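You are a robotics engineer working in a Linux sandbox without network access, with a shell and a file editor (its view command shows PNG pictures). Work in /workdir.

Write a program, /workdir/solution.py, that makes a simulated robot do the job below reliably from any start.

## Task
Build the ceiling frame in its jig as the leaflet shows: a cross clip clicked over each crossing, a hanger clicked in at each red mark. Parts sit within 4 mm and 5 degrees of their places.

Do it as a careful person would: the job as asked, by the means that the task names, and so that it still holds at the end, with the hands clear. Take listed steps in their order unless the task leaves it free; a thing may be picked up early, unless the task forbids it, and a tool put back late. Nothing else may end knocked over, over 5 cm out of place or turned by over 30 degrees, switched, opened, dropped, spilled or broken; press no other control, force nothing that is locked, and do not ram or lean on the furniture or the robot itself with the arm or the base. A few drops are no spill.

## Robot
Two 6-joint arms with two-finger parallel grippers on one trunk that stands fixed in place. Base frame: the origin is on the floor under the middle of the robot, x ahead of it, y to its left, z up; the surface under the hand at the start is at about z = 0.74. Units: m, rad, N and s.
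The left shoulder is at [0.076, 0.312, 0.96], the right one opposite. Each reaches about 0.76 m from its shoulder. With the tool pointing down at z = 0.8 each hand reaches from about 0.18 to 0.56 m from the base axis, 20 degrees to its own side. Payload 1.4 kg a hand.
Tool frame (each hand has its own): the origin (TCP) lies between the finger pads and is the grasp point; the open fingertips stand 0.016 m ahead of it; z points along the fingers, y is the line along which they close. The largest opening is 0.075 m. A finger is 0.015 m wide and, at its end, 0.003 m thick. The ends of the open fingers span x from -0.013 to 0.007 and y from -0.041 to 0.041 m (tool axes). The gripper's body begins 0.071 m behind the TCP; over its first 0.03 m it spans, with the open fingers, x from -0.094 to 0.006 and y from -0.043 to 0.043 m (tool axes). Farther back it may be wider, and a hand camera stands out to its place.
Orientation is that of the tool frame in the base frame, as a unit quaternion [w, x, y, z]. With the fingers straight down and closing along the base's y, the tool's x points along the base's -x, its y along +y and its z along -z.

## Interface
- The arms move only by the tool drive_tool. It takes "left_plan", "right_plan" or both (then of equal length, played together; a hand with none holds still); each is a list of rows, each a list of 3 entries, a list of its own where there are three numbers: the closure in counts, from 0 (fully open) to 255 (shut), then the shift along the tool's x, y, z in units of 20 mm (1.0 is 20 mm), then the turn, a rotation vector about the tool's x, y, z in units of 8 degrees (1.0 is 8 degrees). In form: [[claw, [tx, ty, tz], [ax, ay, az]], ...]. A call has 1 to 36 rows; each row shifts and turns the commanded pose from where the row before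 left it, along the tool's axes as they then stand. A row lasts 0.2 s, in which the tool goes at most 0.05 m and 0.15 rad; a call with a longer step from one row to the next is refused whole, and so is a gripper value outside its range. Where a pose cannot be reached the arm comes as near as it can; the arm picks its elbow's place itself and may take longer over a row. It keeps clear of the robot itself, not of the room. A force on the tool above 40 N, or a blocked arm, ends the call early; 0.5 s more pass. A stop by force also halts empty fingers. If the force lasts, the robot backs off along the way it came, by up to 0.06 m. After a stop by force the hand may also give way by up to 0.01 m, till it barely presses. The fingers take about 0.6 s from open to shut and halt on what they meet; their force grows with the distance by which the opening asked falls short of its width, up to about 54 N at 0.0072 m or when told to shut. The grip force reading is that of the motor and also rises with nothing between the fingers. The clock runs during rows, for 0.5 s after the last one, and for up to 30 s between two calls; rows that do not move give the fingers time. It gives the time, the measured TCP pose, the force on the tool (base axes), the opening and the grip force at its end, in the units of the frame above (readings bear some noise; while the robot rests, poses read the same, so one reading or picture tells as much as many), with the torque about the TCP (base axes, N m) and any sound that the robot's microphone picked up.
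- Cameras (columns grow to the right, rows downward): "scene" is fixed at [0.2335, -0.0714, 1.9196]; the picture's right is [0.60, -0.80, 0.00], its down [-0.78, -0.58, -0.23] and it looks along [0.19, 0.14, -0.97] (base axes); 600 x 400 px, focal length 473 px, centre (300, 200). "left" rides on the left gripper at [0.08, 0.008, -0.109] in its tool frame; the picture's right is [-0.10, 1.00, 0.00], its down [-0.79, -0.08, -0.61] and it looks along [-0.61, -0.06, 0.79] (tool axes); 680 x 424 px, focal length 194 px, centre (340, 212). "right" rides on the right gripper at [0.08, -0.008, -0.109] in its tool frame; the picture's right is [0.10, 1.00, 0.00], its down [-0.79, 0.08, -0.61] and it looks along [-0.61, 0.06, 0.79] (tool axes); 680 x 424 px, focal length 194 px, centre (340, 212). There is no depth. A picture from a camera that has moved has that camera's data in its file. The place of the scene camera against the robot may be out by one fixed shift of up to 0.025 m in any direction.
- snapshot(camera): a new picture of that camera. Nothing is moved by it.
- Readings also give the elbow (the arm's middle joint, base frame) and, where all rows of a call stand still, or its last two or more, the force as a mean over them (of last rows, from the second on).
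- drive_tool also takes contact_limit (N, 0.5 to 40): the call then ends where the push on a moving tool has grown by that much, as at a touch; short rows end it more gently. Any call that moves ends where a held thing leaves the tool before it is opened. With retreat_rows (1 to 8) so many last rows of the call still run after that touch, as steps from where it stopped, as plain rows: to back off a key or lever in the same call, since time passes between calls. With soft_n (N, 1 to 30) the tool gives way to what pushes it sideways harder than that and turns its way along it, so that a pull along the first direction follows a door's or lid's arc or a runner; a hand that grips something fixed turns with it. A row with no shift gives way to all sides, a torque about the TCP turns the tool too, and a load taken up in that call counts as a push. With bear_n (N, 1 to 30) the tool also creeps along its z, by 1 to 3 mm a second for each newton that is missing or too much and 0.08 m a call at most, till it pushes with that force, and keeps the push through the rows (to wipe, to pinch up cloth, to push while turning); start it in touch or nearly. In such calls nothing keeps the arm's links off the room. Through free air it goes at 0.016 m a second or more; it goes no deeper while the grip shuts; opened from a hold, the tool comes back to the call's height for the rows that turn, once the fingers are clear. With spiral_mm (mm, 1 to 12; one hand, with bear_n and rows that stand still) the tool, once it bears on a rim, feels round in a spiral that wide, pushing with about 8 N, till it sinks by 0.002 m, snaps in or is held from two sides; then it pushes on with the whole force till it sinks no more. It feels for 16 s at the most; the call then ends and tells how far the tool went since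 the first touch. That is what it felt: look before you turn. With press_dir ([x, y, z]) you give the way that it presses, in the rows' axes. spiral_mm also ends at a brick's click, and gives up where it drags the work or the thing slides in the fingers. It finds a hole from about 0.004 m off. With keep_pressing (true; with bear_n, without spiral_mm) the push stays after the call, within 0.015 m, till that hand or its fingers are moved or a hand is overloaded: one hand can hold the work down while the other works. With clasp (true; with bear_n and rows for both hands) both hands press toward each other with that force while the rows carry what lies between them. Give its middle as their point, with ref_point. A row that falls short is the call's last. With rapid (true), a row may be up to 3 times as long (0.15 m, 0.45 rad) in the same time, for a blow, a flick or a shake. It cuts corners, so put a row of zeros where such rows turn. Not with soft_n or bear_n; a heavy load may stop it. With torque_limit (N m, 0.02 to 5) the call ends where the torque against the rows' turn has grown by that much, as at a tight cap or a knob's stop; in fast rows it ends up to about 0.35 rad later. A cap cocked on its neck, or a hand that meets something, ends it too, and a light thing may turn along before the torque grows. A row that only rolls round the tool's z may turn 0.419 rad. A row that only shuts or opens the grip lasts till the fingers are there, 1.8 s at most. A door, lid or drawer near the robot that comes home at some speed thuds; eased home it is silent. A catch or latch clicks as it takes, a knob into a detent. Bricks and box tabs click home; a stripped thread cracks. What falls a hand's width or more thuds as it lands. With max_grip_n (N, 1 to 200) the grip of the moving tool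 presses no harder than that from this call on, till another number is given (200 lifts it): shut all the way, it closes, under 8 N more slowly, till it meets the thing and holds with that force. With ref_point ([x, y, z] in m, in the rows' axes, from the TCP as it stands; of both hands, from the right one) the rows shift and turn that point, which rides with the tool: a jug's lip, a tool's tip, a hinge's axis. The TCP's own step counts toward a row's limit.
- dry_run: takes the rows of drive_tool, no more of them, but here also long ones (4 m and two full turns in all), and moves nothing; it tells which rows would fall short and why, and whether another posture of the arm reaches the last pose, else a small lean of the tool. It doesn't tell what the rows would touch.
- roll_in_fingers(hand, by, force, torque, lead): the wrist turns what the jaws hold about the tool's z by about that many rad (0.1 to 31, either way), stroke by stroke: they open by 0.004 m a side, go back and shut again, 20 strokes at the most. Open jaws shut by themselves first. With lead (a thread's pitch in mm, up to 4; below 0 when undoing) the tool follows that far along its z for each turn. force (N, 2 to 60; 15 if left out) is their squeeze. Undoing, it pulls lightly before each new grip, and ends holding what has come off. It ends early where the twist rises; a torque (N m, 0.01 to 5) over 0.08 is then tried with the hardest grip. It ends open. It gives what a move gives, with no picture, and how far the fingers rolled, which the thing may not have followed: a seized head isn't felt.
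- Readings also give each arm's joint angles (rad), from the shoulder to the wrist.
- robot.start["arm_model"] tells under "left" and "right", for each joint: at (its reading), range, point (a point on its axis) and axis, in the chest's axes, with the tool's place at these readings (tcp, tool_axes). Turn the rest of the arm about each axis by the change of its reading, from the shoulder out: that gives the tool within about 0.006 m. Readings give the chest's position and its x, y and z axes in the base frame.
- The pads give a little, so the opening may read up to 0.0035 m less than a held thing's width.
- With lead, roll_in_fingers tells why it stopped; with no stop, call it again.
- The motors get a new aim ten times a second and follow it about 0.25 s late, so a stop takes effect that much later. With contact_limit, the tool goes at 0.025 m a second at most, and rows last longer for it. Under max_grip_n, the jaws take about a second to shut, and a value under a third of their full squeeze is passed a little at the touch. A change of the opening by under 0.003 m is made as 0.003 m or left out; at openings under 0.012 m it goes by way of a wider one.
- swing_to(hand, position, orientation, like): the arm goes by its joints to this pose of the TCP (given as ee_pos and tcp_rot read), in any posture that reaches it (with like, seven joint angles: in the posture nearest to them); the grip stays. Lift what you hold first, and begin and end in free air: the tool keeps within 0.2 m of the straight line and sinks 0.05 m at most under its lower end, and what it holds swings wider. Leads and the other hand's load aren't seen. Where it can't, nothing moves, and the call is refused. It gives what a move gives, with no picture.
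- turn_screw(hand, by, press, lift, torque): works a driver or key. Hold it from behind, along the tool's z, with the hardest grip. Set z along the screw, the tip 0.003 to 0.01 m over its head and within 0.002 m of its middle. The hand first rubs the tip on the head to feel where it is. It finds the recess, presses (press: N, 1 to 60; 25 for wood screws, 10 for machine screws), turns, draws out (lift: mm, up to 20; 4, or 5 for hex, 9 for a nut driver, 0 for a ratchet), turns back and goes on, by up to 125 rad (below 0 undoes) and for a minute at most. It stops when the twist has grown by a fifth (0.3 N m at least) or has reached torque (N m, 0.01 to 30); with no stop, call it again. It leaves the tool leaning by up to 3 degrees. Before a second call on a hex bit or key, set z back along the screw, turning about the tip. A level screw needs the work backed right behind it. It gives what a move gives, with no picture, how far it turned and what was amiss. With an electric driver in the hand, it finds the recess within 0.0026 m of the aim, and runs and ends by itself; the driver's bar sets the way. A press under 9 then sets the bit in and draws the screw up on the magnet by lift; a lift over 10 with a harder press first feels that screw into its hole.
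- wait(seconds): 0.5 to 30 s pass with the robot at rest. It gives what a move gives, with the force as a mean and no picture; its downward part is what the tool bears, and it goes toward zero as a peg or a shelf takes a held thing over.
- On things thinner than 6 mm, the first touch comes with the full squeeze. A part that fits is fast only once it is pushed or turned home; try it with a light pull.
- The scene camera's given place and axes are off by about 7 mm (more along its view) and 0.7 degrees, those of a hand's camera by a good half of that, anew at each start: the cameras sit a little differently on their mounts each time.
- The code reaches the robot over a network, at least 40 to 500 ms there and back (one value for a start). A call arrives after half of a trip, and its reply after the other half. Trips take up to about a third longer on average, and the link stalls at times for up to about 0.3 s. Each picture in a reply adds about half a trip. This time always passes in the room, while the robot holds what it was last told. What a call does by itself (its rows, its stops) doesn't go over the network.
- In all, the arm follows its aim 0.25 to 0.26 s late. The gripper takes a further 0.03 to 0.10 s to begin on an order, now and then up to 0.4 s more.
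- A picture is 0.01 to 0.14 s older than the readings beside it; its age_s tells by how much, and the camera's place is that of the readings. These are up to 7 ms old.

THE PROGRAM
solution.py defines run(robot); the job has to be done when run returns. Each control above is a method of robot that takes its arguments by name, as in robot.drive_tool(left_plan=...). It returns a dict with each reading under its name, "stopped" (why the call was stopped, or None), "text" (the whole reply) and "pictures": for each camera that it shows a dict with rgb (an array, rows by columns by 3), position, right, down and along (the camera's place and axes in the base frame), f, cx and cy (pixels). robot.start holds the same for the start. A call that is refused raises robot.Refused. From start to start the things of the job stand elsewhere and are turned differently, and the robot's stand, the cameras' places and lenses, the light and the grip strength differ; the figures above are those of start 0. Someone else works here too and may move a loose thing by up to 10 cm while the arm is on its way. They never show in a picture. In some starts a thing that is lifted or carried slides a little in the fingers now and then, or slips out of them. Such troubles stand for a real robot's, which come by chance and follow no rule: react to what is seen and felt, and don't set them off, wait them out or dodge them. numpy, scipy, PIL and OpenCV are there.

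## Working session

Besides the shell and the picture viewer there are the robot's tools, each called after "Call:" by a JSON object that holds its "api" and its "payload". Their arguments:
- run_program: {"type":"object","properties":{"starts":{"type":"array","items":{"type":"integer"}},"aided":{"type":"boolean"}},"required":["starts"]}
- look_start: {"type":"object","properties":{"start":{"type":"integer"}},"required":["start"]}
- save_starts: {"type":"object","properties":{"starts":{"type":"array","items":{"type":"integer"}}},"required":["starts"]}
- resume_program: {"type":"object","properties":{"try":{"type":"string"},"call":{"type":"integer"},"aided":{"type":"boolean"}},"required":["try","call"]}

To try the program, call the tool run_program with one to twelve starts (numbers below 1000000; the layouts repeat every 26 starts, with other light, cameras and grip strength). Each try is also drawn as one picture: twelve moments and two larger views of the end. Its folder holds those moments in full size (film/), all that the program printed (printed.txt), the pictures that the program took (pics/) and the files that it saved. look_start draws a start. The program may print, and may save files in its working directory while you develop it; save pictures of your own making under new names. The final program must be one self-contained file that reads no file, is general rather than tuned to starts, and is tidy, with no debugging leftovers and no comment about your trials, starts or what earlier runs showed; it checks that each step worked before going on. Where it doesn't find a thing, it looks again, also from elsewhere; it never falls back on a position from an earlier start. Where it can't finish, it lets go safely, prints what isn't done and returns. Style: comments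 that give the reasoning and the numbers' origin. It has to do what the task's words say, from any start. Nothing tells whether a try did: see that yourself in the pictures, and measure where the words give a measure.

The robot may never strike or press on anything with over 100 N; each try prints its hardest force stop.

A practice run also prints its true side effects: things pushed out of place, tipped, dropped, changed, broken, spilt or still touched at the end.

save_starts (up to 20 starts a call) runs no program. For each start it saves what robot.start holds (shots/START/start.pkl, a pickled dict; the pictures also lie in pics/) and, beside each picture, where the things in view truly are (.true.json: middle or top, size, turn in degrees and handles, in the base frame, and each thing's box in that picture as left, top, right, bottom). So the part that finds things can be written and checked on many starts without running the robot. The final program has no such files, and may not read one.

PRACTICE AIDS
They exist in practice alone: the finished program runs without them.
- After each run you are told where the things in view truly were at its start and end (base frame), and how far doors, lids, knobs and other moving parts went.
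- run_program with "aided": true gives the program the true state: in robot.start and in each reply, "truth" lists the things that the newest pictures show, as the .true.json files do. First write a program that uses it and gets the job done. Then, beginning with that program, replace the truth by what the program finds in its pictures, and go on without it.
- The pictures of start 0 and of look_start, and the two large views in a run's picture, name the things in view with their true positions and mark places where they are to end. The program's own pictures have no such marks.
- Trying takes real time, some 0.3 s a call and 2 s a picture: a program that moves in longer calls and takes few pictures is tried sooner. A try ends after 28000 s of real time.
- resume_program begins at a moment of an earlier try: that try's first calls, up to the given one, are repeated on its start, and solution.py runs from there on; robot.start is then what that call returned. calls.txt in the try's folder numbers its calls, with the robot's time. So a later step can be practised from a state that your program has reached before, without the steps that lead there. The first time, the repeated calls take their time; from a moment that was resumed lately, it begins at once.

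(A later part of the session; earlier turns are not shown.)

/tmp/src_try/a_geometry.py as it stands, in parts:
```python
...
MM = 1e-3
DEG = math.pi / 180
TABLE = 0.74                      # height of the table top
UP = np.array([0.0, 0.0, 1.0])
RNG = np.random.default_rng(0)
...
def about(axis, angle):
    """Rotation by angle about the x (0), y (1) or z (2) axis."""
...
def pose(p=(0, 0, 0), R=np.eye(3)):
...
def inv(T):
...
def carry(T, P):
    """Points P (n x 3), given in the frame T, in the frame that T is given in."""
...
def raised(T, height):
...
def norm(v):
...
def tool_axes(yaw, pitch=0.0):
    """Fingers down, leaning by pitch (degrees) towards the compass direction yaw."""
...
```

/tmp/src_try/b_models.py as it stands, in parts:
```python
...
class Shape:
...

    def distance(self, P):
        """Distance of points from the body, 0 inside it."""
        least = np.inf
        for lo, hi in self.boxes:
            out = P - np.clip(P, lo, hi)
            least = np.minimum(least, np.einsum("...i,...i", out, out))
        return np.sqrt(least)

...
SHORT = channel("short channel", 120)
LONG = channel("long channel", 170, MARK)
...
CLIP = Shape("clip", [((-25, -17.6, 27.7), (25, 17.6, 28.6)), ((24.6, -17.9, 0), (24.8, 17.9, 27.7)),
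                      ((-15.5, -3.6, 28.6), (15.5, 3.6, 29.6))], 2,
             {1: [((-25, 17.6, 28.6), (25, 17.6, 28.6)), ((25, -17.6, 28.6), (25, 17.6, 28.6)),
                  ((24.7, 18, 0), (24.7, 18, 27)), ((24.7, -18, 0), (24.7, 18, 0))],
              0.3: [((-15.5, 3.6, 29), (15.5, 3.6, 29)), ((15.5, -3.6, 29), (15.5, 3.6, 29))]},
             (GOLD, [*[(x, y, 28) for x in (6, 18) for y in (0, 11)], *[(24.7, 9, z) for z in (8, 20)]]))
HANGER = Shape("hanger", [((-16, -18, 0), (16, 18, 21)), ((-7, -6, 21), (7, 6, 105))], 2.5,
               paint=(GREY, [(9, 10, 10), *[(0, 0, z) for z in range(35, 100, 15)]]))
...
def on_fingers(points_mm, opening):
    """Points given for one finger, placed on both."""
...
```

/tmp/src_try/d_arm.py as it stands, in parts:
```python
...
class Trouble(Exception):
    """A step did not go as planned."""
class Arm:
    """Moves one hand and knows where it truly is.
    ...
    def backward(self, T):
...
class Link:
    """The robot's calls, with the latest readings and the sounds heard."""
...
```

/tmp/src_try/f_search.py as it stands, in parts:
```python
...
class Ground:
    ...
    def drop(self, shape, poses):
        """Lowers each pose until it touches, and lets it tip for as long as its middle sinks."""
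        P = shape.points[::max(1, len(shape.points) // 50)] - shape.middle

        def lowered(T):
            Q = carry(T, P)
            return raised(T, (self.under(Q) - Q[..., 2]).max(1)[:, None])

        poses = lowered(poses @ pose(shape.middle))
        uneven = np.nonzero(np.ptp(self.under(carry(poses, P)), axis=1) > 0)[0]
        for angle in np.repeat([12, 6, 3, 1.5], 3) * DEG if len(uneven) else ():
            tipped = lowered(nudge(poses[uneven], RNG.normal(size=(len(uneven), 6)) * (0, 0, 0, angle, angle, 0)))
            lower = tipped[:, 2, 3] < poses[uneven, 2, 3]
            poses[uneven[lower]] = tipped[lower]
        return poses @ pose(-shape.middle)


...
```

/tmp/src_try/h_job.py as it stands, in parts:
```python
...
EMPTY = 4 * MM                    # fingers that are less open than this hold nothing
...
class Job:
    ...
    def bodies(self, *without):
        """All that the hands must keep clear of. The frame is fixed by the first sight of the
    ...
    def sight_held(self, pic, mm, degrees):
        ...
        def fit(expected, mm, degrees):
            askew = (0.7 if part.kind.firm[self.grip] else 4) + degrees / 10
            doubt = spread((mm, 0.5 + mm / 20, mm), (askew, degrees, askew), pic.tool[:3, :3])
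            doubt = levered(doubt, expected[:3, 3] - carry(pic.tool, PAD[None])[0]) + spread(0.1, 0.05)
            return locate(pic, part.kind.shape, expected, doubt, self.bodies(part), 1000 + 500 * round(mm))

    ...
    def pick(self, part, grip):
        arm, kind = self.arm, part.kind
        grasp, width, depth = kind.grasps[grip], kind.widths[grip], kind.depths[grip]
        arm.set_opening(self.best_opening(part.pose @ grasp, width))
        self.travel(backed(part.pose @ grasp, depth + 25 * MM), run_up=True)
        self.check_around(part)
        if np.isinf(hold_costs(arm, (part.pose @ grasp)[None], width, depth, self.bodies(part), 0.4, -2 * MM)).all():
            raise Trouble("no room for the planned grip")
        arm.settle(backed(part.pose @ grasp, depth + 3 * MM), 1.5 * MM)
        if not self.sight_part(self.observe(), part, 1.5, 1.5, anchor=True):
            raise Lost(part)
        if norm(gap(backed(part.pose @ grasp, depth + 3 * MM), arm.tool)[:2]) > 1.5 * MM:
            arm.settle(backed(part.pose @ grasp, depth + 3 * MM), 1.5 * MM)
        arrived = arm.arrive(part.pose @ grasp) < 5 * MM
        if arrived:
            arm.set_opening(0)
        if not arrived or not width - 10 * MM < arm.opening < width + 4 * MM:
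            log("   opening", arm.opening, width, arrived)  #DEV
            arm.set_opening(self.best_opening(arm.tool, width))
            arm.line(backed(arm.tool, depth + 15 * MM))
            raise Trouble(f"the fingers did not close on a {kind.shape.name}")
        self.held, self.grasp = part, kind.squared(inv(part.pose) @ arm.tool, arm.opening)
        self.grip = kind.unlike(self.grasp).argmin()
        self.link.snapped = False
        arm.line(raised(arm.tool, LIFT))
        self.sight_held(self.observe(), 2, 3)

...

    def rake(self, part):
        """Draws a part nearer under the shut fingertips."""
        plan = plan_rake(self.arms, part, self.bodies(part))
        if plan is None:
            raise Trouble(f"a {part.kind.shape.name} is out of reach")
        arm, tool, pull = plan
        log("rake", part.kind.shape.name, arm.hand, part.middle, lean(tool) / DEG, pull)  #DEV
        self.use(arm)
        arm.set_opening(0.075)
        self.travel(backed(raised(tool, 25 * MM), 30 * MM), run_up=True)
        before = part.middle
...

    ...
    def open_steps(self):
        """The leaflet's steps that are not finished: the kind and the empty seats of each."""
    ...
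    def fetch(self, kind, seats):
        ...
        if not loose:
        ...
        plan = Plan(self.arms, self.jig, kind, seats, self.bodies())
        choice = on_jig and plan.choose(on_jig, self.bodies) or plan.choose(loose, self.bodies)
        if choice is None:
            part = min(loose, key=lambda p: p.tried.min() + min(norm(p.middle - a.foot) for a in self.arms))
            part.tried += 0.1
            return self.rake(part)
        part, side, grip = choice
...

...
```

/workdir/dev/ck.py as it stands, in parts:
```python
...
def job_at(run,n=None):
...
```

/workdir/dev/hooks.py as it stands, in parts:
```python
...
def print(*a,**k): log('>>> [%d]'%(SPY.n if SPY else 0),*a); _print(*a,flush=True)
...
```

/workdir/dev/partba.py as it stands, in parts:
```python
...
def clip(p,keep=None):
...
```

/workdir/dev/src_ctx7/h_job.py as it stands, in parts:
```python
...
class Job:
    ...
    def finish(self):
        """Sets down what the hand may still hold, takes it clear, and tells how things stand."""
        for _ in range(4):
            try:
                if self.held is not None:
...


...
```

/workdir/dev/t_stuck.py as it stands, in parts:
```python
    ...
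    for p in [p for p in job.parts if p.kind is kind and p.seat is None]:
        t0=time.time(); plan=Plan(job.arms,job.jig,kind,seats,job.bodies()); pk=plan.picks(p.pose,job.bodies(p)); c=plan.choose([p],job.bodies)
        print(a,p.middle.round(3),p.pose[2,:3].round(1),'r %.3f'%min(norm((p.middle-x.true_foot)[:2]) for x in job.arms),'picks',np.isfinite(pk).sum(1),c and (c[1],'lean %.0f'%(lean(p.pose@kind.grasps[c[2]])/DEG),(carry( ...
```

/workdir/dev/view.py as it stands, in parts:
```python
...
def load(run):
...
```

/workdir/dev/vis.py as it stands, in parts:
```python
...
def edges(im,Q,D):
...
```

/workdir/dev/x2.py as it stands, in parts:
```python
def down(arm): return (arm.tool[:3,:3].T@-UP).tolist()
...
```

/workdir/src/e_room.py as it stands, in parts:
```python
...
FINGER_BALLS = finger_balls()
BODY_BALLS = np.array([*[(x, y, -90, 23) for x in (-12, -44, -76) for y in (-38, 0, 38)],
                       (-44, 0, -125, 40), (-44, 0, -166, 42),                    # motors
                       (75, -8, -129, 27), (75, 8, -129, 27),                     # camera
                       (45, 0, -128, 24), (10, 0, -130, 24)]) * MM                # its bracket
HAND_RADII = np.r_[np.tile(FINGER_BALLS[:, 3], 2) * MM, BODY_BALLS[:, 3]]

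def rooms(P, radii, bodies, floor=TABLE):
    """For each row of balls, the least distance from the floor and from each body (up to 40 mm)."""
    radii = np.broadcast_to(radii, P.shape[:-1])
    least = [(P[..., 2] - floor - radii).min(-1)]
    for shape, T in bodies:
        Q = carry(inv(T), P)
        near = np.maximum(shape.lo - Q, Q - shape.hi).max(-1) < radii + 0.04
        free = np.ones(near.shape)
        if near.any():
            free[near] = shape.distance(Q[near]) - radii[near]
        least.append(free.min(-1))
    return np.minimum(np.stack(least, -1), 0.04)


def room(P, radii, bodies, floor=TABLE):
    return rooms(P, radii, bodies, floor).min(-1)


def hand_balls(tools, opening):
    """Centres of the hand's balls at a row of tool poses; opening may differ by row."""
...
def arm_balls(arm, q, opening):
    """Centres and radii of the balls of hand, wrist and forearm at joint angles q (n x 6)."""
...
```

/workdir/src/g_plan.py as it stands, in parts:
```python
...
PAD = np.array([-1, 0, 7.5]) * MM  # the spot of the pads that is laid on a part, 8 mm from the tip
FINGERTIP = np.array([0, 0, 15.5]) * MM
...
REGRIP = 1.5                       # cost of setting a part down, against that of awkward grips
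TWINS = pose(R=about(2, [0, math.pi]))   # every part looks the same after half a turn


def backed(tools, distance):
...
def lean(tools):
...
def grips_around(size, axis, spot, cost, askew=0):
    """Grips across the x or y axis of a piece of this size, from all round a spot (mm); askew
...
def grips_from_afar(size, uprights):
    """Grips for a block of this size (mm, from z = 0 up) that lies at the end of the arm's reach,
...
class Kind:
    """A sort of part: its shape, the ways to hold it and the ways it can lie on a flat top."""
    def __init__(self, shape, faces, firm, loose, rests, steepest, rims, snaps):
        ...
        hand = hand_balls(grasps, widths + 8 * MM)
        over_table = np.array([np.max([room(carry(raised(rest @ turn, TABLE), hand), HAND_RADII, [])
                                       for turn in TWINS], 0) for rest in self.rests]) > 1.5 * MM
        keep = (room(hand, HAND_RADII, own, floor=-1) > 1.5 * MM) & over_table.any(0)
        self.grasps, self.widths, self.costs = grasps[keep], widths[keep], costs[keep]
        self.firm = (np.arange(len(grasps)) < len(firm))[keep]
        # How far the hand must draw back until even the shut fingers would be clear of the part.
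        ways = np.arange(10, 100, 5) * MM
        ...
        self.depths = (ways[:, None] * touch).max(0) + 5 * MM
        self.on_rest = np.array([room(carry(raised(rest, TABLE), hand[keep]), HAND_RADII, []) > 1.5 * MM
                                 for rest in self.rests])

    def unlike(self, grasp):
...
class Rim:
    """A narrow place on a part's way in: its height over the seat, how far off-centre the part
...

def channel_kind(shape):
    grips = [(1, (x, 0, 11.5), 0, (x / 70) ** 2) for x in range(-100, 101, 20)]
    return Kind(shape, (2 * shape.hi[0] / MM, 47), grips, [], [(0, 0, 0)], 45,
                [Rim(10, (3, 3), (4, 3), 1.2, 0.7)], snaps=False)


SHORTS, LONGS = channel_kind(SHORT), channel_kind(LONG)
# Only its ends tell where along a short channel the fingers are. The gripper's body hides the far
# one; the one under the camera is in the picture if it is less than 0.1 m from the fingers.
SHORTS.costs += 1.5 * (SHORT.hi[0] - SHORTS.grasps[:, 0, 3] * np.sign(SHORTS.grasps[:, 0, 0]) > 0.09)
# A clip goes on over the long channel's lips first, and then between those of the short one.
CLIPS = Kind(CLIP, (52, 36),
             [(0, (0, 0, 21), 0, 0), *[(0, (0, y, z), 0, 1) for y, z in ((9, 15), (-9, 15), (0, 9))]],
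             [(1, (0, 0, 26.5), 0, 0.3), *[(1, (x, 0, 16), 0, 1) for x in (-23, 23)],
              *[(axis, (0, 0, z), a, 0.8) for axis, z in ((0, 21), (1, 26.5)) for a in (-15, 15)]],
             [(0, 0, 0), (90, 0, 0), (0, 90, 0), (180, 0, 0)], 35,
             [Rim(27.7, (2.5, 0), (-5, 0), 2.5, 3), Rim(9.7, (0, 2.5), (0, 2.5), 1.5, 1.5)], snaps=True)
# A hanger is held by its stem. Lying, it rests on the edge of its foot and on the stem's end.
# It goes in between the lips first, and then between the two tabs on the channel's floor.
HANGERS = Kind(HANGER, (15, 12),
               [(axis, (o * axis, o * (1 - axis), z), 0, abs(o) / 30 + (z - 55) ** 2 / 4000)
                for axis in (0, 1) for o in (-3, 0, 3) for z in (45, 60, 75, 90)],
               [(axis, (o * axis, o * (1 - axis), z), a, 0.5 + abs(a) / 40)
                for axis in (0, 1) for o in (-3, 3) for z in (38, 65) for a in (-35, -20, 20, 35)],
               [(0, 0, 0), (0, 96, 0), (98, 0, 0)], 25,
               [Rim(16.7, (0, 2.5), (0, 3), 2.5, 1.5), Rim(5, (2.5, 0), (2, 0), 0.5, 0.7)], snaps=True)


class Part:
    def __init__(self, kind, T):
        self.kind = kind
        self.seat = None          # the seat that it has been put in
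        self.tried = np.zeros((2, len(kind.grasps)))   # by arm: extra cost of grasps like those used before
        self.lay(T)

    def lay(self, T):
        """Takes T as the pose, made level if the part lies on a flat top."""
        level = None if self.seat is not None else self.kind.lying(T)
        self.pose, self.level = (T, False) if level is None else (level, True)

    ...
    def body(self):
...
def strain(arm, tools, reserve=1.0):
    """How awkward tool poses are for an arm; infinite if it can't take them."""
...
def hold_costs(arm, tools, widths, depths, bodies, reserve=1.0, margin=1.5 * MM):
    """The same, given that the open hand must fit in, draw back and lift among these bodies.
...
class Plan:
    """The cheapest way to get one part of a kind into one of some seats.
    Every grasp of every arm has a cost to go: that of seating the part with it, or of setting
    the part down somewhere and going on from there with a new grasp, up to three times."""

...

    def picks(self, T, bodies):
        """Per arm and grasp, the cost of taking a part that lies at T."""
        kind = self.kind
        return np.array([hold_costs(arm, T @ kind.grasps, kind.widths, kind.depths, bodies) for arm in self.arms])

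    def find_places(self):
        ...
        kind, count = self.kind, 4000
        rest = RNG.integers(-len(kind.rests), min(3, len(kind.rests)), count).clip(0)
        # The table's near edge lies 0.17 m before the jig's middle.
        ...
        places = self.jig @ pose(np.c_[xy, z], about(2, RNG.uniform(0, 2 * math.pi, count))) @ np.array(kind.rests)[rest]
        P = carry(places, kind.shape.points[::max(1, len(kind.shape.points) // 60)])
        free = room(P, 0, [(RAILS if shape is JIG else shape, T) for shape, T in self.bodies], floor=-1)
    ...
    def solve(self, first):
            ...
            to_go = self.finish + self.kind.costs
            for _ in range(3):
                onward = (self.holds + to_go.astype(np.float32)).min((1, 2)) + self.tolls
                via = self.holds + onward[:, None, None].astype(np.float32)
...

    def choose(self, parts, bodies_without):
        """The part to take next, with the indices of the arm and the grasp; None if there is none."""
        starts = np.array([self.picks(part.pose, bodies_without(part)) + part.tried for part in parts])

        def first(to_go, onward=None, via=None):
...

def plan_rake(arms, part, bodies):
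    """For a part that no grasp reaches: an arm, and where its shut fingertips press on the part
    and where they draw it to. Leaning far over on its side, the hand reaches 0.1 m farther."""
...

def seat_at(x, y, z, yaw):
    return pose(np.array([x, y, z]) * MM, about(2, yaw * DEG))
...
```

```bash
cd /workdir && python - <<'E'
p='src/g_plan.py'; s=open(p).read()
def rep(a,b):
    global s
    assert s.count(a)==1,(s.count(a),a); s=s.replace(a,b)
rep('''        over_table = np.array([np.max([room(carry(raised(rest @ turn, TABLE), hand), HAND_RADII, [])
                                       for turn in TWINS], 0) for rest in self.rests]) > 1.5 * MM
        keep = (room(hand, HAND_RADII, own, floor=-1) > 1.5 * MM) & over_table.any(0)
        self.grasps, self.widths, self.costs = grasps[keep], widths[keep], costs[keep]
        self.firm = (np.arange(len(grasps)) < len(firm))[keep]
''','''        over_table = np.array([[room(carry(rest @ turn, hand), HAND_RADII, [], floor=0) > 1.5 * MM
                                for rest in self.rests] for turn in TWINS])
        keep = (room(hand, HAND_RADII, own, floor=-1) > 1.5 * MM) & over_table.any((0, 1))
        self.grasps, self.widths, self.costs = grasps[keep], widths[keep], costs[keep]
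        self.firm, self.on_rest = np.nonzero(keep)[0] < len(firm), over_table[0][:, keep]
''')
rep('''        self.on_rest = np.array([room(carry(raised(rest, TABLE), hand[keep]), HAND_RADII, []) > 1.5 * MM
                                 for rest in self.rests])
''','')
rep('''TWINS = pose(R=about(2, [0, math.pi]))   # every part looks the same after half a turn
''','''TWINS = pose(R=about(2, [0, math.pi]))   # every part looks the same after half a turn
SIDES = np.r_[np.eye(3), -np.eye(3)]
''')
a=s.index('def channel_kind'); b=s.index('class Part:')
s=s[:a]+'''def channel_kind(shape):
    size = (2 * shape.hi[0] / MM, 47)
    grips = [grip for x in range(-100, 101, 20) for grip in grips_around(size, 1, (x, 0, 11.5), (x / 70) ** 2)]
    return Kind(shape, [(1, 47, 0)], grips, [], [(0, 0, 0)], 45, [Rim(10, (3, 3), (4, 3), 1.2, 0.7)], snaps=False)


def clip_kind():
    """A clip goes on over the long channel's lips first, and then between those of the short one."""
    size = np.array([52, 36, 28.6])
    firm = [(0, (0, 0, 21), 0), *[(0, (0, y, z), 1) for y, z in ((9, 15), (-9, 15), (0, 9))]]
    loose = [(1, (0, 0, 26.5), 0.3), *[(1, (x, 0, z), 1) for x in (-23, 23) for z in (8, 16)],
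             *[(axis, (0, 0, z), 0.8, askew) for axis, z in ((0, 21), (1, 26.5)) for askew in (-15, 15)]]
    firm, loose = ([grip for spec in specs for grip in grips_around(size, *spec)] for specs in (firm, loose))
    return Kind(CLIP, [(0, 52, 0), (1, 36, 0), (2, 28.6, 14.3)], firm, loose + grips_from_afar(size, SIDES),
                [(0, 0, 0), (90, 0, 0), (0, 90, 0), (180, 0, 0)], 35,
                [Rim(27.7, (2.5, 0), (-5, 0), 2.5, 3), Rim(9.7, (0, 2.5), (0, 2.5), 1.5, 1.5)], snaps=True)


def hanger_kind():
    """A hanger is seated by its stem. Lying, it rests on the edge of its foot and on the stem's
    end. It goes in between the lips first, and then between the two tabs on the channel's floor."""
    firm = [(axis, (o * axis, o * (1 - axis), z), abs(o) / 30 + (z - 55) ** 2 / 4000)
            for axis in (0, 1) for o in (-3, 0, 3) for z in (45, 60, 75, 90)]
    loose = [(axis, (o * axis, o * (1 - axis), z), 0.5 + abs(askew) / 40, askew)
             for axis in (0, 1) for o in (-3, 3) for z in (38, 65) for askew in (-35, -20, 20, 35)]
    firm, loose = ([grip for spec in specs for grip in grips_around((15, 12), *spec)] for specs in (firm, loose))
    by_foot = grips_from_afar(np.array([32, 36, 21]), SIDES[[0, 1, 3, 4]])
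    return Kind(HANGER, [(0, 15, 0), (1, 12, 0), (0, 32, 0), (1, 36, 0), (2, 21, 10.5)], firm, loose + by_foot,
                [(0, 0, 0), (0, 96, 0), (98, 0, 0)], 25,
                [Rim(16.7, (0, 2.5), (0, 3), 2.5, 1.5), Rim(5, (2.5, 0), (2, 0), 0.5, 0.7)], snaps=True)


SHORTS, LONGS, CLIPS, HANGERS = channel_kind(SHORT), channel_kind(LONG), clip_kind(), hanger_kind()
# Only its ends tell where along a short channel the fingers are. The gripper's body hides the far
# one; the one under the camera is in the picture if it is less than 0.1 m from the fingers.
SHORTS.costs += 1.5 * (SHORT.hi[0] - SHORTS.grasps[:, 0, 3] * np.sign(SHORTS.grasps[:, 0, 0]) > 0.09)


'''+s[b:]
rep('''    def picks(self, T, bodies):
        """Per arm and grasp, the cost of taking a part that lies at T."""
        kind = self.kind
        return np.array([hold_costs(arm, T @ kind.grasps, kind.widths, kind.depths, bodies) for arm in self.arms])
''','''    def picks(self, T, bodies, *limits):
        """Per arm and grasp, the cost of taking a part that lies at T."""
        kind = self.kind
        return np.array([hold_costs(arm, T @ kind.grasps, kind.widths, kind.depths, bodies, *limits)
                         for arm in self.arms])
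''')
rep("RNG.integers(-len(kind.rests), min(3, len(kind.rests)), count).clip(0)","RNG.integers(1 - len(kind.rests), len(kind.rests), count).clip(0)")
rep("with a new grasp, up to three times.","with a new grasp, up to four times.")
rep('''            for _ in range(3):
                onward''','''            for _ in range(4):
                onward''')
rep('''            for _ in range(3):
                if k is None''','''            for _ in range(4):
                if k is None''')
rep('''    def choose(self, parts, bodies_without):
        """The part to take next, with the indices of the arm and the grasp; None if there is none."""
        starts = np.array([self.picks(part.pose, bodies_without(part)) + part.tried for part in parts])
''','''    def choose(self, parts, bodies_without, *limits):
        """The part to take next, with the indices of the arm and the grasp; None if there is none.
        The limits are those of hold_costs."""
        starts = np.array([self.picks(part.pose, bodies_without(part), *limits) + part.tried for part in parts])
        if np.isinf(starts).all():
            return None
''')
open(p,'w').write(s)
p='src/h_job.py'; s=open(p).read()
rep('''        choice = on_jig and plan.choose(on_jig, self.bodies) or plan.choose(loose, self.bodies)
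''','''        choice = (plan.choose(on_jig, self.bodies) or plan.choose(loose, self.bodies)
                  or plan.choose(loose, self.bodies, 0.45, 0))
''')
rep("self.bodies(part), 0.4, -2 * MM)).all():","self.bodies(part), 0.2, -2 * MM)).all():")
rep("        if not arrived or not width - 10 * MM < arm.opening < width + 4 * MM:","        if not arrived or not max(EMPTY, kind.firm[grip] * (width - 10 * MM)) < arm.opening < width + 4 * MM:")
rep("askew = (0.7 if part.kind.firm[self.grip] else 4) + degrees / 10","askew = 0.7 + degrees / 10 if part.kind.firm[self.grip] else 3 + degrees / 1.5")
open(p,'w').write(s)
E
python build.py; cd dev; export OMP_NUM_THREADS=1 OPENBLAS_NUM_THREADS=1
sed -i 's/c=plan.choose(\[p\],job.bodies)$/c=plan.choose([p],job.bodies); rel=c is None; c=c or plan.choose([p],job.bodies,.45,0)/; s/,.picks.,/,"relaxed"*rel,"picks",/' t_stuck.py
time python t_stuck.py 018_start27:361 018_start27:376 018_start27:448 018_start31:574 018_start31:680 018_start31:874 018_start36:484 018_start36:500 018_start36:543 018_start36:751
```

```text
018_start27:361 [0.66 0.04 0.76] [0. 0. 1.] r 0.659 relaxed picks [0 0] (np.int64(0), 'lean 60', array([ 0., 17., 26.]), 52) 1.0s
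018_start27:376 [0.65 0.06 0.76] [-0.  1. -0.] r 0.643  picks [5 0] (np.int64(0), 'lean 53', array([ 0., 16., 28.]), 52) 1.1s
018_start27:448 [0.61 0.23 0.75] [ 0.  0. -1.] r 0.551  picks [37  0] (np.int64(0), 'lean 45', array([-25.,   0.,   2.]), 36) 1.2s
018_start31:574 [ 0.7  -0.02  0.76] [ 0. -0.  1.] r 0.685 relaxed picks [0 0] (np.int64(0), 'lean 53', array([ 2., 10., 26.]), 59) 1.2s
018_start31:574 [0.65 0.16 0.76] [ 0.  1. -0.] r 0.566  picks [25  0] (np.int64(0), 'lean 35', array([25., 16., 14.]), 29) 1.2s
018_start31:680 [0.63 0.15 0.75] [-0.  0. -1.] r 0.551  picks [32  0] (np.int64(0), 'lean 23', array([23.,  0.,  8.]), 36) 2.3s
018_start31:874 [0.63 0.15 0.75] [-0.  0. -1.] r 0.550  picks [32  0] (np.int64(0), 'lean 23', array([23.,  0., 16.]), 36) 1.4s
018_start31:874 [0.62 0.15 0.75] [-0.  0. -1.] r 0.548  picks [31  0] (np.int64(0), 'lean 15', array([23.,  0., 16.]), 36) 1.3s
018_start36:484 [ 0.77 -0.15  0.76] [-0. -0.  1.] r 0.759 relaxed picks [0 0] None 0.1s
018_start36:500 [ 0.74 -0.14  0.76] [0. 1. 0.] r 0.736 relaxed picks [0 0] None 0.1s
018_start36:543 [ 0.71 -0.14  0.75] [ 0. -0. -1.] r 0.710  picks [0 2] (np.int64(1), 'lean 60', array([ -2., -10.,   2.]), 59) 1.5s
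018_start36:751 [ 0.7  -0.14  0.76] [-0.   0.1 -1. ] r 0.697  picks [0 5] (np.int64(1), 'lean 52', array([  0., -17.,   2.]), 52) 1.7s
real	0m17.170s
user	0m16.351s
sys	0m0.744s
```

```bash
cd /workdir/dev; export OMP_NUM_THREADS=1 OPENBLAS_NUM_THREADS=1; cat > t_reach3.py <<'E'
from util import *
class R: start=pickle.load(open('/workdir/shots/0/start.pkl','rb'))
a=Arm(Link(R),'left')
for kind in (CLIPS,HANGERS):
  print(len(kind.grasps))
  for rest in kind.rests:
    for lim in ((),(.45,0)):
      s=''
      for yaw in range(0,181,15):
        lo,hi=.5,.8
        for _ in range(7):
            r=(lo+hi)/2; T=pose((.06+r,.3,TABLE),about(2,yaw*DEG))@rest
            if np.isfinite(hold_costs(a,T@kind.grasps,kind.widths,kind.depths,[],*lim)).any(): lo=r
            else: hi=r
        s+=' %d'%(lo*1000)
      print(kind.shape.name,rest[2,:3].round(),'relaxed' if lim else '       ',s)
E
python t_reach3.py
```

```text
1272
clip [0. 0. 1.]          732 727 720 713 708 717 725 717 708 713 720 727 732
clip [0. 0. 1.] relaxed  741 736 729 722 720 727 734 727 720 722 729 736 741
clip [0. 1. 0.]          732 727 722 715 706 715 720 715 706 715 722 727 732
clip [0. 1. 0.] relaxed  741 739 732 727 717 725 732 725 717 727 732 739 741
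clip [-1.  0.  0.]          732 725 713 710 715 720 725 720 715 710 713 720 727
clip [-1.  0.  0.] relaxed  743 736 725 720 727 732 734 732 725 720 722 729 736
clip [ 0.  0. -1.]          732 727 720 713 708 717 725 717 708 713 720 727 732
clip [ 0.  0. -1.] relaxed  741 736 729 722 720 727 734 727 720 722 729 736 741
2374
hanger [0. 0. 1.]          755 748 725 706 725 748 755 748 725 706 725 748 755
hanger [0. 0. 1.] relaxed  764 757 736 717 736 757 764 757 736 717 736 757 764
hanger [-1.  0. -0.]          739 734 727 729 729 727 722 708 694 701 703 710 717
hanger [-1.  0. -0.] relaxed  750 743 736 739 739 736 734 717 703 713 713 720 727
hanger [ 0.  1. -0.]          722 725 725 722 729 727 732 727 729 722 725 725 722
hanger [ 0.  1. -0.] relaxed  732 734 734 732 739 739 743 739 739 732 734 734 732
```

```bash
cd /workdir/dev; export OMP_NUM_THREADS=1 OPENBLAS_NUM_THREADS=1; cat > t_block.py <<'E'
from ck import *
for a in sys.argv[1:]:
    run,n=a.split(':'); job,L=job_at(run,int(n)); kind,seats=job.open_steps()[0]
    print('jig',job.jig[:2,3],'leaflet',job.leaflet[:3,3])
    for p in [p for p in job.parts if p.kind is kind and p.seat is None]:
      for arm in job.arms:
        T=p.pose@kind.grasps; ok=np.isfinite(hold_costs(arm,T,kind.widths,kind.depths,[]))
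        B=job.bodies(p); print(p.middle,arm.hand,ok.sum())
        for k in np.nonzero(ok)[0][:40]:
            P,r=arm_balls(arm,arm.backward(T[k:k+1]),kind.widths[k]+8*MM); f=rooms(P,r,B)[0]; j=f.argmin()
            ball=(B[j-1][0].distance(carry(inv(B[j-1][1]),P[0]))-r).argmin() if j else -1
            print('  lean %.0f w %.0f'%(lean(T[k])/DEG,kind.widths[k]/MM),(carry(kind.grasps[k],PAD[None])[0]/MM).round(),'free %.1f'%(f[j]/MM),B[j-1][0].name if j else 'table',ball-len(HAND_RADII)+len(BODY_BALLS))
E
python t_block.py 018_start27:361
```

```text
jig [0.43 0.07] leaflet [0.79 0.07 0.87]
[0.66 0.04 0.75] left 14
  lean 60 w 41 [ 0.  0. 26.] free -26.3 long channel 12
  lean 45 w 62 [-5.  4. 26.] free -6.6 clip 11
  lean 53 w 62 [-5.  4. 26.] free -27.0 long channel 11
  lean 60 w 62 [-5.  4. 26.] free -27.0 short channel 11
  lean 45 w 56 [-12.   6.  26.] free -7.6 clip 12
  lean 53 w 56 [-12.   6.  26.] free -27.0 clip 12
  lean 60 w 56 [-12.   6.  26.] free -25.9 long channel 12
  lean 53 w 48 [-19.   5.  26.] free -11.0 long channel 12
  lean 60 w 48 [-19.   5.  26.] free -25.9 long channel 12
  lean 60 w 36 [-25.   0.  26.] free -27.0 short channel 11
  lean 53 w 59 [-2. 10. 26.] free -4.4 short channel 11
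  lean 60 w 59 [-2. 10. 26.] free -19.8 jig 11
  lean 53 w 63 [-1.  2. 26.] free -0.7 jig 12
  lean 60 w 63 [-1.  2. 26.] free -19.7 jig 12
[0.66 0.04 0.75] right 9
  lean 60 w 36 [ 0.  0. 26.] free -26.3 long channel 12
  lean 53 w 36 [-23.   0.  16.] free -18.8 long channel 11
  lean 60 w 41 [ 0.  0. 26.] free -18.4 short channel 12
  lean 60 w 48 [-19.   5.  26.] free -25.9 long channel 12
  lean 53 w 36 [-25.   0.  26.] free -20.9 clip 11
  lean 60 w 36 [-25.   0.  26.] free -27.0 short channel 11
  lean 53 w 48 [-19.  -5.  26.] free -27.0 long channel 12
  lean 60 w 48 [-19.  -5.  26.] free -25.9 long channel 12
  lean 60 w 56 [-12.  -6.  26.] free -22.5 short channel 12
```

```bash
cd /workdir && python - <<'E'
p='src/g_plan.py'; s=open(p).read()
def rep(a,b):
    global s
    assert s.count(a)==1,(s.count(a),a); s=s.replace(a,b)
a=s.index('\ndef plan_rake'); b=s.index('def seat_at')
s=s[:a]+'''    def pulls(self, part, bodies):
        """Free ways in which a part can be drawn over the table, and how bad a place each ends in."""
        pulls = about(2, RNG.uniform(0, 2 * math.pi, 200))[..., 0] * RNG.uniform(0.03, 0.16, (200, 1))
        P = carry(part.pose, self.kind.shape.sparse(60))
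        free = np.min([room(P + share * pulls[:, None], 0, bodies, floor=-1) for share in np.linspace(0.2, 1, 9)], 0)
        ends = part.middle + np.r_[[(0, 0, 0)], pulls]
        far = np.min([norm((ends - arm.true_foot)[:, :2]) for arm in self.arms], 0)
        ok = (free > 5 * MM) & (far[1:] < max(0.6, far[0] - 0.015)) & (ends[1:, 0] > min(0.32, ends[0, 0]))
        stuck = [np.isinf(self.picks(pose(pull) @ part.pose, bodies)).all() for pull in pulls[ok]]
        return pulls[ok], (30 * np.maximum(far[1:] - 0.55, 0) - free / 0.04)[ok] + np.multiply(stuck, 3)

    def rake(self, part, bodies):
        """For a part that no grasp takes: an arm, the pose in which its shut fingertips press on
        the part, and a pull. The shut hand can lie over on its side, and so reaches farther."""
        P = carry(part.pose, self.kind.shape.points)
        spots = on_top(part.body, P[RNG.integers(len(P), size=(200, 2))].mean(1))
        spots = spots[spots[:, 2] > TABLE]
        beside = [on_top(part.body, spots + 5 * MM * side)[:, 2] for side in SIDES[[0, 1, 3, 4]]]
        on_edge = np.min(beside, 0) < spots[:, 2] - 2.5 * MM
        # The table's friction is about 0.95: the push comes down that much times its height ahead
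        # of the fingers. If that is outside the part's footprint, it tips over instead of sliding.
        around = about(2, np.arange(0, 360, 15) * DEG)[..., 0].T
        footprint = (P[P[:, 2] < P[:, 2].min() + 3 * MM] @ around).max(0)
        leads = 0.95 * (spots[:, 2:] - P[:, 2].min())
        pulls, worth = self.pulls(part, bodies)
        best = (np.inf, None)
        for arm in self.arms:
            k, tools, costs = presses(arm, part, spots, bodies)
            for pull, cost in zip(pulls, worth) if len(k) else ():
                overhang = ((spots + leads * pull / norm(pull)) @ around - footprint).max(1)
                cost = cost + costs + (3 * on_edge + 10 * np.clip(overhang / (6 * MM) + 0.5, 0, 1))[k]
                for share in (0.5, 1):
                    cost += hold_costs(arm, pose(share * pull) @ tools, -8 * MM, 10 * MM, bodies, 0.4, 0) / 4
                if cost.min() < best[0]:
                    best = (cost.min(), (arm, tools[cost.argmin()], pull))
        return best[1]


def on_top(body, points):
    """Where these points meet a body, or else the table, if they come straight down."""
    plumb = points[:, None] * (1, 1, 0) + np.outer(np.linspace(TABLE + 0.15, TABLE, 301), UP)
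    met = body[0].distance(carry(inv(body[1]), plumb)) < 0.5 * MM
    met[:, -1] = True
    return plumb[np.arange(len(points)), met.argmax(1)]


def presses(arm, part, spots, bodies):
    """Some poses in which the shut fingertips touch a part at one of these spots: the index of
    the spot, the tool's pose and a cost for each."""
    count, (x, y, _) = 20000, part.middle - arm.true_foot
    R = tool_axes(RNG.normal(math.atan2(y, x) / DEG, 25, count), 75 * np.sqrt(RNG.random(count)))
    R = R @ about(2, RNG.uniform(-110, 110, count) * DEG)
    tips = carry(pose(R=R), on_fingers(FINGER_BALLS[FINGER_BALLS[:, 2] > 5, :3], 0)) - 1.5 * MM * UP
    k = RNG.integers(len(spots), size=count)
    tools = pose(spots[k] - tips[np.arange(count), tips[..., 2].argmin(1)], R)
    ok = np.nonzero(np.isfinite(strain(arm, tools, 0.4)))[0][:3000]
    ok = ok[room(hand_balls(raised(tools[ok], 2 * MM), 0), HAND_RADII, [part.body], floor=-1) > 0]
    costs = hold_costs(arm, tools[ok], -8 * MM, 10 * MM, bodies, 0.4, 0)
    fit = np.nonzero(np.isfinite(costs))[0][:300]
    return k[ok[fit]], tools[ok[fit]], costs[fit]


'''+s[b:]
rep("P = carry(places, kind.shape.points[::max(1, len(kind.shape.points) // 60)])","P = carry(places, kind.shape.sparse(60))")
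open(p,'w').write(s)
p='src/b_models.py'; s=open(p).read()
rep('''    def distance(self, P):''','''    def sparse(self, count):
        """About so many of the points on its edges."""
        return self.points[::max(1, len(self.points) // count)]

    def distance(self, P):''')
open(p,'w').write(s)
p='src/f_search.py'; s=open(p).read()
rep("P = shape.points[::max(1, len(shape.points) // 50)] - shape.middle","P = shape.sparse(50) - shape.middle")
open(p,'w').write(s)
p='src/h_job.py'; s=open(p).read()
rep('''    def rake(self, part):
        """Draws a part nearer under the shut fingertips."""
        plan = plan_rake(self.arms, part, self.bodies(part))
        if plan is None:
            raise Trouble(f"a {part.kind.shape.name} is out of reach")
        arm, tool, pull = plan
''','''    def rake(self, part, plan):
        """Draws a part under the shut fingertips to where it can be grasped."""
        found = plan.rake(part, self.bodies(part))
        if found is None:
            raise Trouble(f"a {part.kind.shape.name} is out of reach")
        arm, tool, pull = found
''')
rep("return self.rake(part)","return self.rake(part, plan)")
rep("plan.choose(loose, self.bodies, 0.45, 0))","plan.choose(loose, self.bodies, 0.45, 0.5 * MM))")
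open(p,'w').write(s)
E
python build.py; cd dev; export OMP_NUM_THREADS=1 OPENBLAS_NUM_THREADS=1
cat > t_rake2.py <<'E'
from ck import *
for a in sys.argv[1:]:
    run,n=a.split(':'); job,L=job_at(run,int(n)); kind,seats=job.open_steps()[0]
    for p in [p for p in job.parts if p.kind is kind and p.seat is None][:2]:
      for rep in range(2):
        t0=time.time(); plan=Plan(job.arms,job.jig,kind,seats,job.bodies()); r=plan.rake(p,job.bodies(p))
        if r is None: print(a,None); continue
        arm,T,pull=r; q=arm.backward(T); tip=carry(inv(p.pose)@T,FINGERTIP[None])[0]; d=p.pose[:3,:3].T@pull/norm(pull)
        print(a,p.middle,p.pose[2,:3].round(),arm.hand,'lean %.0f'%(lean(T)/DEG),'q',q[2:],'tip',(tip/MM).round(),'dir',d,'pull',pull[:2],'r %.3f'%norm((p.middle+pull-arm.true_foot)[:2]),'picks',np.isfinite(plan.picks(pose(pull)@p.pose,job.bodies(p))).sum(),'%.1fs'%(time.time()-t0))
E
python t_rake2.py 018_start27:361 018_start27:376 018_start31:574 018_start32:90 018_start32:336 018_start36:484 018_start36:500 018_start36:543 018_start46:335 018_start47:368
```

```text
Still running in the background as job /tmp/bash_jobs.1000/51e6f2709c6f (pid 7804).
```

```bash
cat /tmp/bash_jobs.1000/51e6f2709c6f/stdout /tmp/bash_jobs.1000/51e6f2709c6f/stderr; ps aux | grep t_rake2 | head -3; free -m
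```

```text
agent     7827  0.0  0.0   4320  2632 ?        S    09:12   0:00 grep t_rake2
               total        used        free      shared  buff/cache   available
Mem:            3984         700        2816          13         716        3284
Swap:              0           0           0
```

```bash
kill -- -$(cat /tmp/bash_jobs.1000/51e6f2709c6f/pid); cd /workdir/dev; export OMP_NUM_THREADS=1 OPENBLAS_NUM_THREADS=1; sed -i 's/for rep in range(2)/for rep in range(1)/' t_rake2.py; timeout 200 python -u -m cProfile -s cumtime t_rake2.py 018_start27:361 2>&1 | head -30 | cut -c1-200
```

```text
018_start27:361 [0.66 0.04 0.75] [0. 0. 1.] left lean 44 q [1.   0.2  0.06 1.09] tip [ -8. -13.  31.] dir [ 0.13  0.99 -0.  ] pull [-0.02  0.13] r 0.592 picks 21 21.3s
         2030454 function calls (2015329 primitive calls) in 25.034 seconds

   Ordered by: cumulative time

   ncalls  tottime  percall  cumtime  percall filename:lineno(function)
    390/1    0.006    0.000   25.035   25.035 {built-in method builtins.exec}
        1    0.000    0.000   25.035   25.035 t_rake2.py:1(<module>)
      811    0.007    0.000   21.335    0.026 sol.py:811(room)
      811    4.354    0.005   21.315    0.026 sol.py:797(rooms)
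        1    0.010    0.010   21.167   21.167 sol.py:1352(rake)
      200    0.046    0.000   20.901    0.105 sol.py:1205(hold_costs)
      706    0.006    0.000   20.449    0.029 sol.py:836(hand_room)
    45539   10.723    0.000   10.723    0.000 {method 'reduce' of 'numpy.ufunc' objects}
    13266    0.018    0.000   10.403    0.001 {method 'max' of 'numpy.ndarray' objects}
    13268    0.008    0.000   10.385    0.001 _methods.py:41(_amax)
       57    0.004    0.000    3.911    0.069 __init__.py:1(<module>)
    484/1    0.009    0.000    3.571    3.571 <frozen importlib._bootstrap>:1349(_find_and_load)
    483/1    0.008    0.000    3.571    3.571 <frozen importlib._bootstrap>:1304(_find_and_load_unlocked)
    462/1    0.005    0.000    3.571    3.571 <frozen importlib._bootstrap>:911(_load_unlocked)
    376/1    0.008    0.000    3.571    3.571 <frozen importlib._bootstrap_external>:1017(exec_module)
   1142/3    0.014    0.000    3.570    1.190 <frozen importlib._bootstrap>:480(_call_with_frames_removed)
        1    0.000    0.000    3.570    3.570 ck.py:1(<module>)
        1    0.000    0.000    3.564    3.564 view.py:1(<module>)
        2    0.000    0.000    3.562    1.781 util.py:1(<module>)
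        1    0.002    0.002    3.430    3.430 sol.py:1(<module>)
     6074    0.541    0.000    3.361    0.001 sol.py:163(distance)
    14711    2.806    0.000    2.831    0.000 sol.py:53(carry)
        2    0.011    0.005    1.942    0.971 sol.py:1387(presses)
        4    0.045    0.011    1.841    0.460 sol.py:1075(__init__)
```

```bash
cd /workdir && python - <<'E'
p='src/e_room.py'; s=open(p).read()
a=s.index('def rooms(P'); b=s.index('def room(P')
s=s[:a]+'''def rooms(P, radii, bodies, floor=TABLE):
    """For each row of balls, the least distance from the floor and from each body (up to 40 mm)."""
    radii = np.broadcast_to(radii, P.shape[1])
    least = np.full((len(P), 1 + len(bodies)), 0.04)
    lo, hi = (P.swapaxes(1, 2) - radii).min(2), (P.swapaxes(1, 2) + radii).max(2)
    least[:, 0] = lo[:, 2] - floor
    for k, (shape, T) in enumerate(bodies, 1):
        middle, half = carry(T, shape.middle[None]), np.abs(T[:3, :3]) @ (shape.hi - shape.middle) + 0.04
        rows = np.nonzero(((lo < middle + half) & (hi > middle - half)).all(1))[0]
        if len(rows):
            Q = carry(inv(T), P[rows])
            out = np.abs(Q - shape.middle) - (shape.hi - shape.middle)
            row, ball = np.nonzero(np.maximum(np.maximum(out[..., 0], out[..., 1]), out[..., 2]) < radii + 0.04)
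            np.minimum.at(least[:, k], rows[row], shape.distance(Q[row, ball]) - radii[ball])
    return np.minimum(least, 0.04)


'''+s[b:]
open(p,'w').write(s)
E
grep -n " room(\|(room(\|\[room(" src/*.py | cut -c1-150; python build.py; cd dev;  export OMP_NUM_THREADS=1 OPENBLAS_NUM_THREADS=1; timeout 200 python -u -m cProfile -s tottime t_rake2.py 018_start27:361 2>&1 | head -14 | cut -c1-200
```

```text
src/e_room.py:43:def room(P, radii, bodies, floor=TABLE):
src/e_room.py:69:    return room(*arm_balls(arm, q, opening), [*bodies, parked_beside(arm)])
src/g_plan.py:66:        over_table = np.array([[room(carry(rest @ turn, hand), HAND_RADII, [], floor=0) > 1.5 * MM
src/g_plan.py:68:        keep = (room(hand, HAND_RADII, own, floor=-1) > 1.5 * MM) & over_table.any((0, 1))
src/g_plan.py:73:        touch = [room(hand_balls(backed(self.grasps, way), 0), HAND_RADII, own, floor=-1) < 2 * MM for way in ways]
src/g_plan.py:237:        free = room(P, 0, [(RAILS if shape is JIG else shape, T) for shape, T in self.bodies], floor=-1)
src/g_plan.py:322:        free = np.min([room(P + share * pulls[:, None], 0, bodies, floor=-1) for share in np.linspace(0.2, 1, 9)], 0)
src/g_plan.py:374:    ok = ok[room(hand_balls(raised(tools[ok], 2 * MM), 0), HAND_RADII, [part.body], floor=-1) > 0]
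src/h_job.py:311:        free = np.minimum(hand_room(arm, arm.backward(tools), arm.opening, bodies), room(load, 0, bodies))
018_start27:361 [0.66 0.04 0.75] [0. 0. 1.] left lean 44 q [1.   0.2  0.06 1.09] tip [ -8. -13.  31.] dir [ 0.13  0.99 -0.  ] pull [-0.02  0.13] r 0.592 picks 21 9.4s
         2096858 function calls (2081732 primitive calls) in 12.136 seconds

   Ordered by: internal time

   ncalls  tottime  percall  cumtime  percall filename:lineno(function)
      811    2.770    0.003    9.671    0.012 sol.py:797(rooms)
    20456    1.733    0.000    1.733    0.000 {method 'reduce' of 'numpy.ufunc' objects}
    22823    1.677    0.000    1.715    0.000 sol.py:53(carry)
    52877    1.655    0.000    1.655    0.000 _methods.py:98(_clip)
    50584    0.939    0.000    0.939    0.000 {built-in method numpy._core._multiarray_umath.c_einsum}
     8137    0.521    0.000    3.264    0.000 sol.py:163(distance)
    21067    0.335    0.000    0.335    0.000 {method 'nonzero' of 'numpy.ndarray' objects}
    39643    0.227    0.000    0.253    0.000 sol.py:29(about)
```

```bash
cd /workdir/dev;  export OMP_NUM_THREADS=1 OPENBLAS_NUM_THREADS=1; (timeout 500 python -u t_rake2.py 018_start27:376 018_start31:574 018_start32:90 018_start32:336 > /tmp/a.txt 2>&1 &) ; timeout 500 python -u t_rake2.py 018_start36:484 018_start36:500 018_start36:543 018_start46:335 018_start47:368 2>&1 | cut -c1-220; sleep 20; cut -c1-220 /tmp/a.txt
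```

```text
018_start36:484 [ 0.77 -0.15  0.75] [-0. -0.  1.] right lean 74 q [ 0.67 -0.38  0.36  1.52] tip [ 0. -2. 33.] dir [-0.84  0.54  0.  ] pull [-0.09 -0.08] r 0.655 picks 14 6.9s
018_start36:500 [ 0.74 -0.14  0.76] [0. 1. 0.] right lean 71 q [ 0.64 -0.3  -0.04 -1.62] tip [-24.  21.  -2.] dir [ 0.67 -0.    0.75] pull [-0.13 -0.08] r 0.595 picks 35 10.7s
018_start36:543 [ 0.71 -0.14  0.75] [ 0. -0. -1.] right lean 52 q [ 0.92 -0.03  0.09  1.51] tip [-1. -4. 25.] dir [-0.15 -0.99  0.  ] pull [-0.14 -0.03] r 0.569 picks 41 10.3s
018_start46:335 [ 0.62 -0.03  0.75] [ 0. -0.  1.] left lean 35 q [ 0.88  0.46 -0.04  1.41] tip [-19.  -1.  30.] dir [ 0.85 -0.53 -0.  ] pull [-0.01  0.13] r 0.566 picks 38 6.3s
018_start47:368 [0.66 0.1  0.75] [ 0. -0.  1.] left lean 41 q [ 1.03  0.24 -0.1   1.21] tip [-11. -13.  31.] dir [ 0.96  0.29 -0.  ] pull [-0.04  0.13] r 0.564 picks 26 13.9s
018_start27:376 [0.65 0.06 0.76] [-0.  1. -0.] left lean 38 q [0.98 0.45 0.34 1.46] tip [-6. 20. 27.] dir [ 0.7  -0.   -0.72] pull [-0.05 -0.14] r 0.666 picks 21 5.8s
018_start31:574 [ 0.7  -0.02  0.75] [ 0. -0.  1.] left lean 50 q [0.92 0.19 0.43 1.66] tip [-20. -12.  31.] dir [0.28 0.96 0.  ] pull [-0.08  0.12] r 0.560 picks 26 18.4s
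018_start31:574 [0.65 0.16 0.76] [ 0.  1. -0.] left lean 22 q [ 0.89  0.77 -0.15  1.38] tip [-26.  19.   3.] dir [ 0.66 -0.    0.75] pull [-0.01  0.05] r 0.548 picks 42 7.7s
018_start32:90 [0.62 0.62 0.75] [0. 0. 1.] left lean 33 q [ 0.98  0.47 -0.26 -1.4 ] tip [-77.  -5.   3.] dir [ 0.7   0.71 -0.  ] pull [-0.14  0.05] r 0.534 picks 80 4.9s
018_start32:336 [ 0.68 -0.02  0.75] [-0. -0.  1.] right lean 42 q [0.92 0.27 0.01 1.39] tip [ 2.  6. 31.] dir [-0.64 -0.77 -0.  ] pull [-0.08 -0.12] r 0.557 picks 53 20.8s
```

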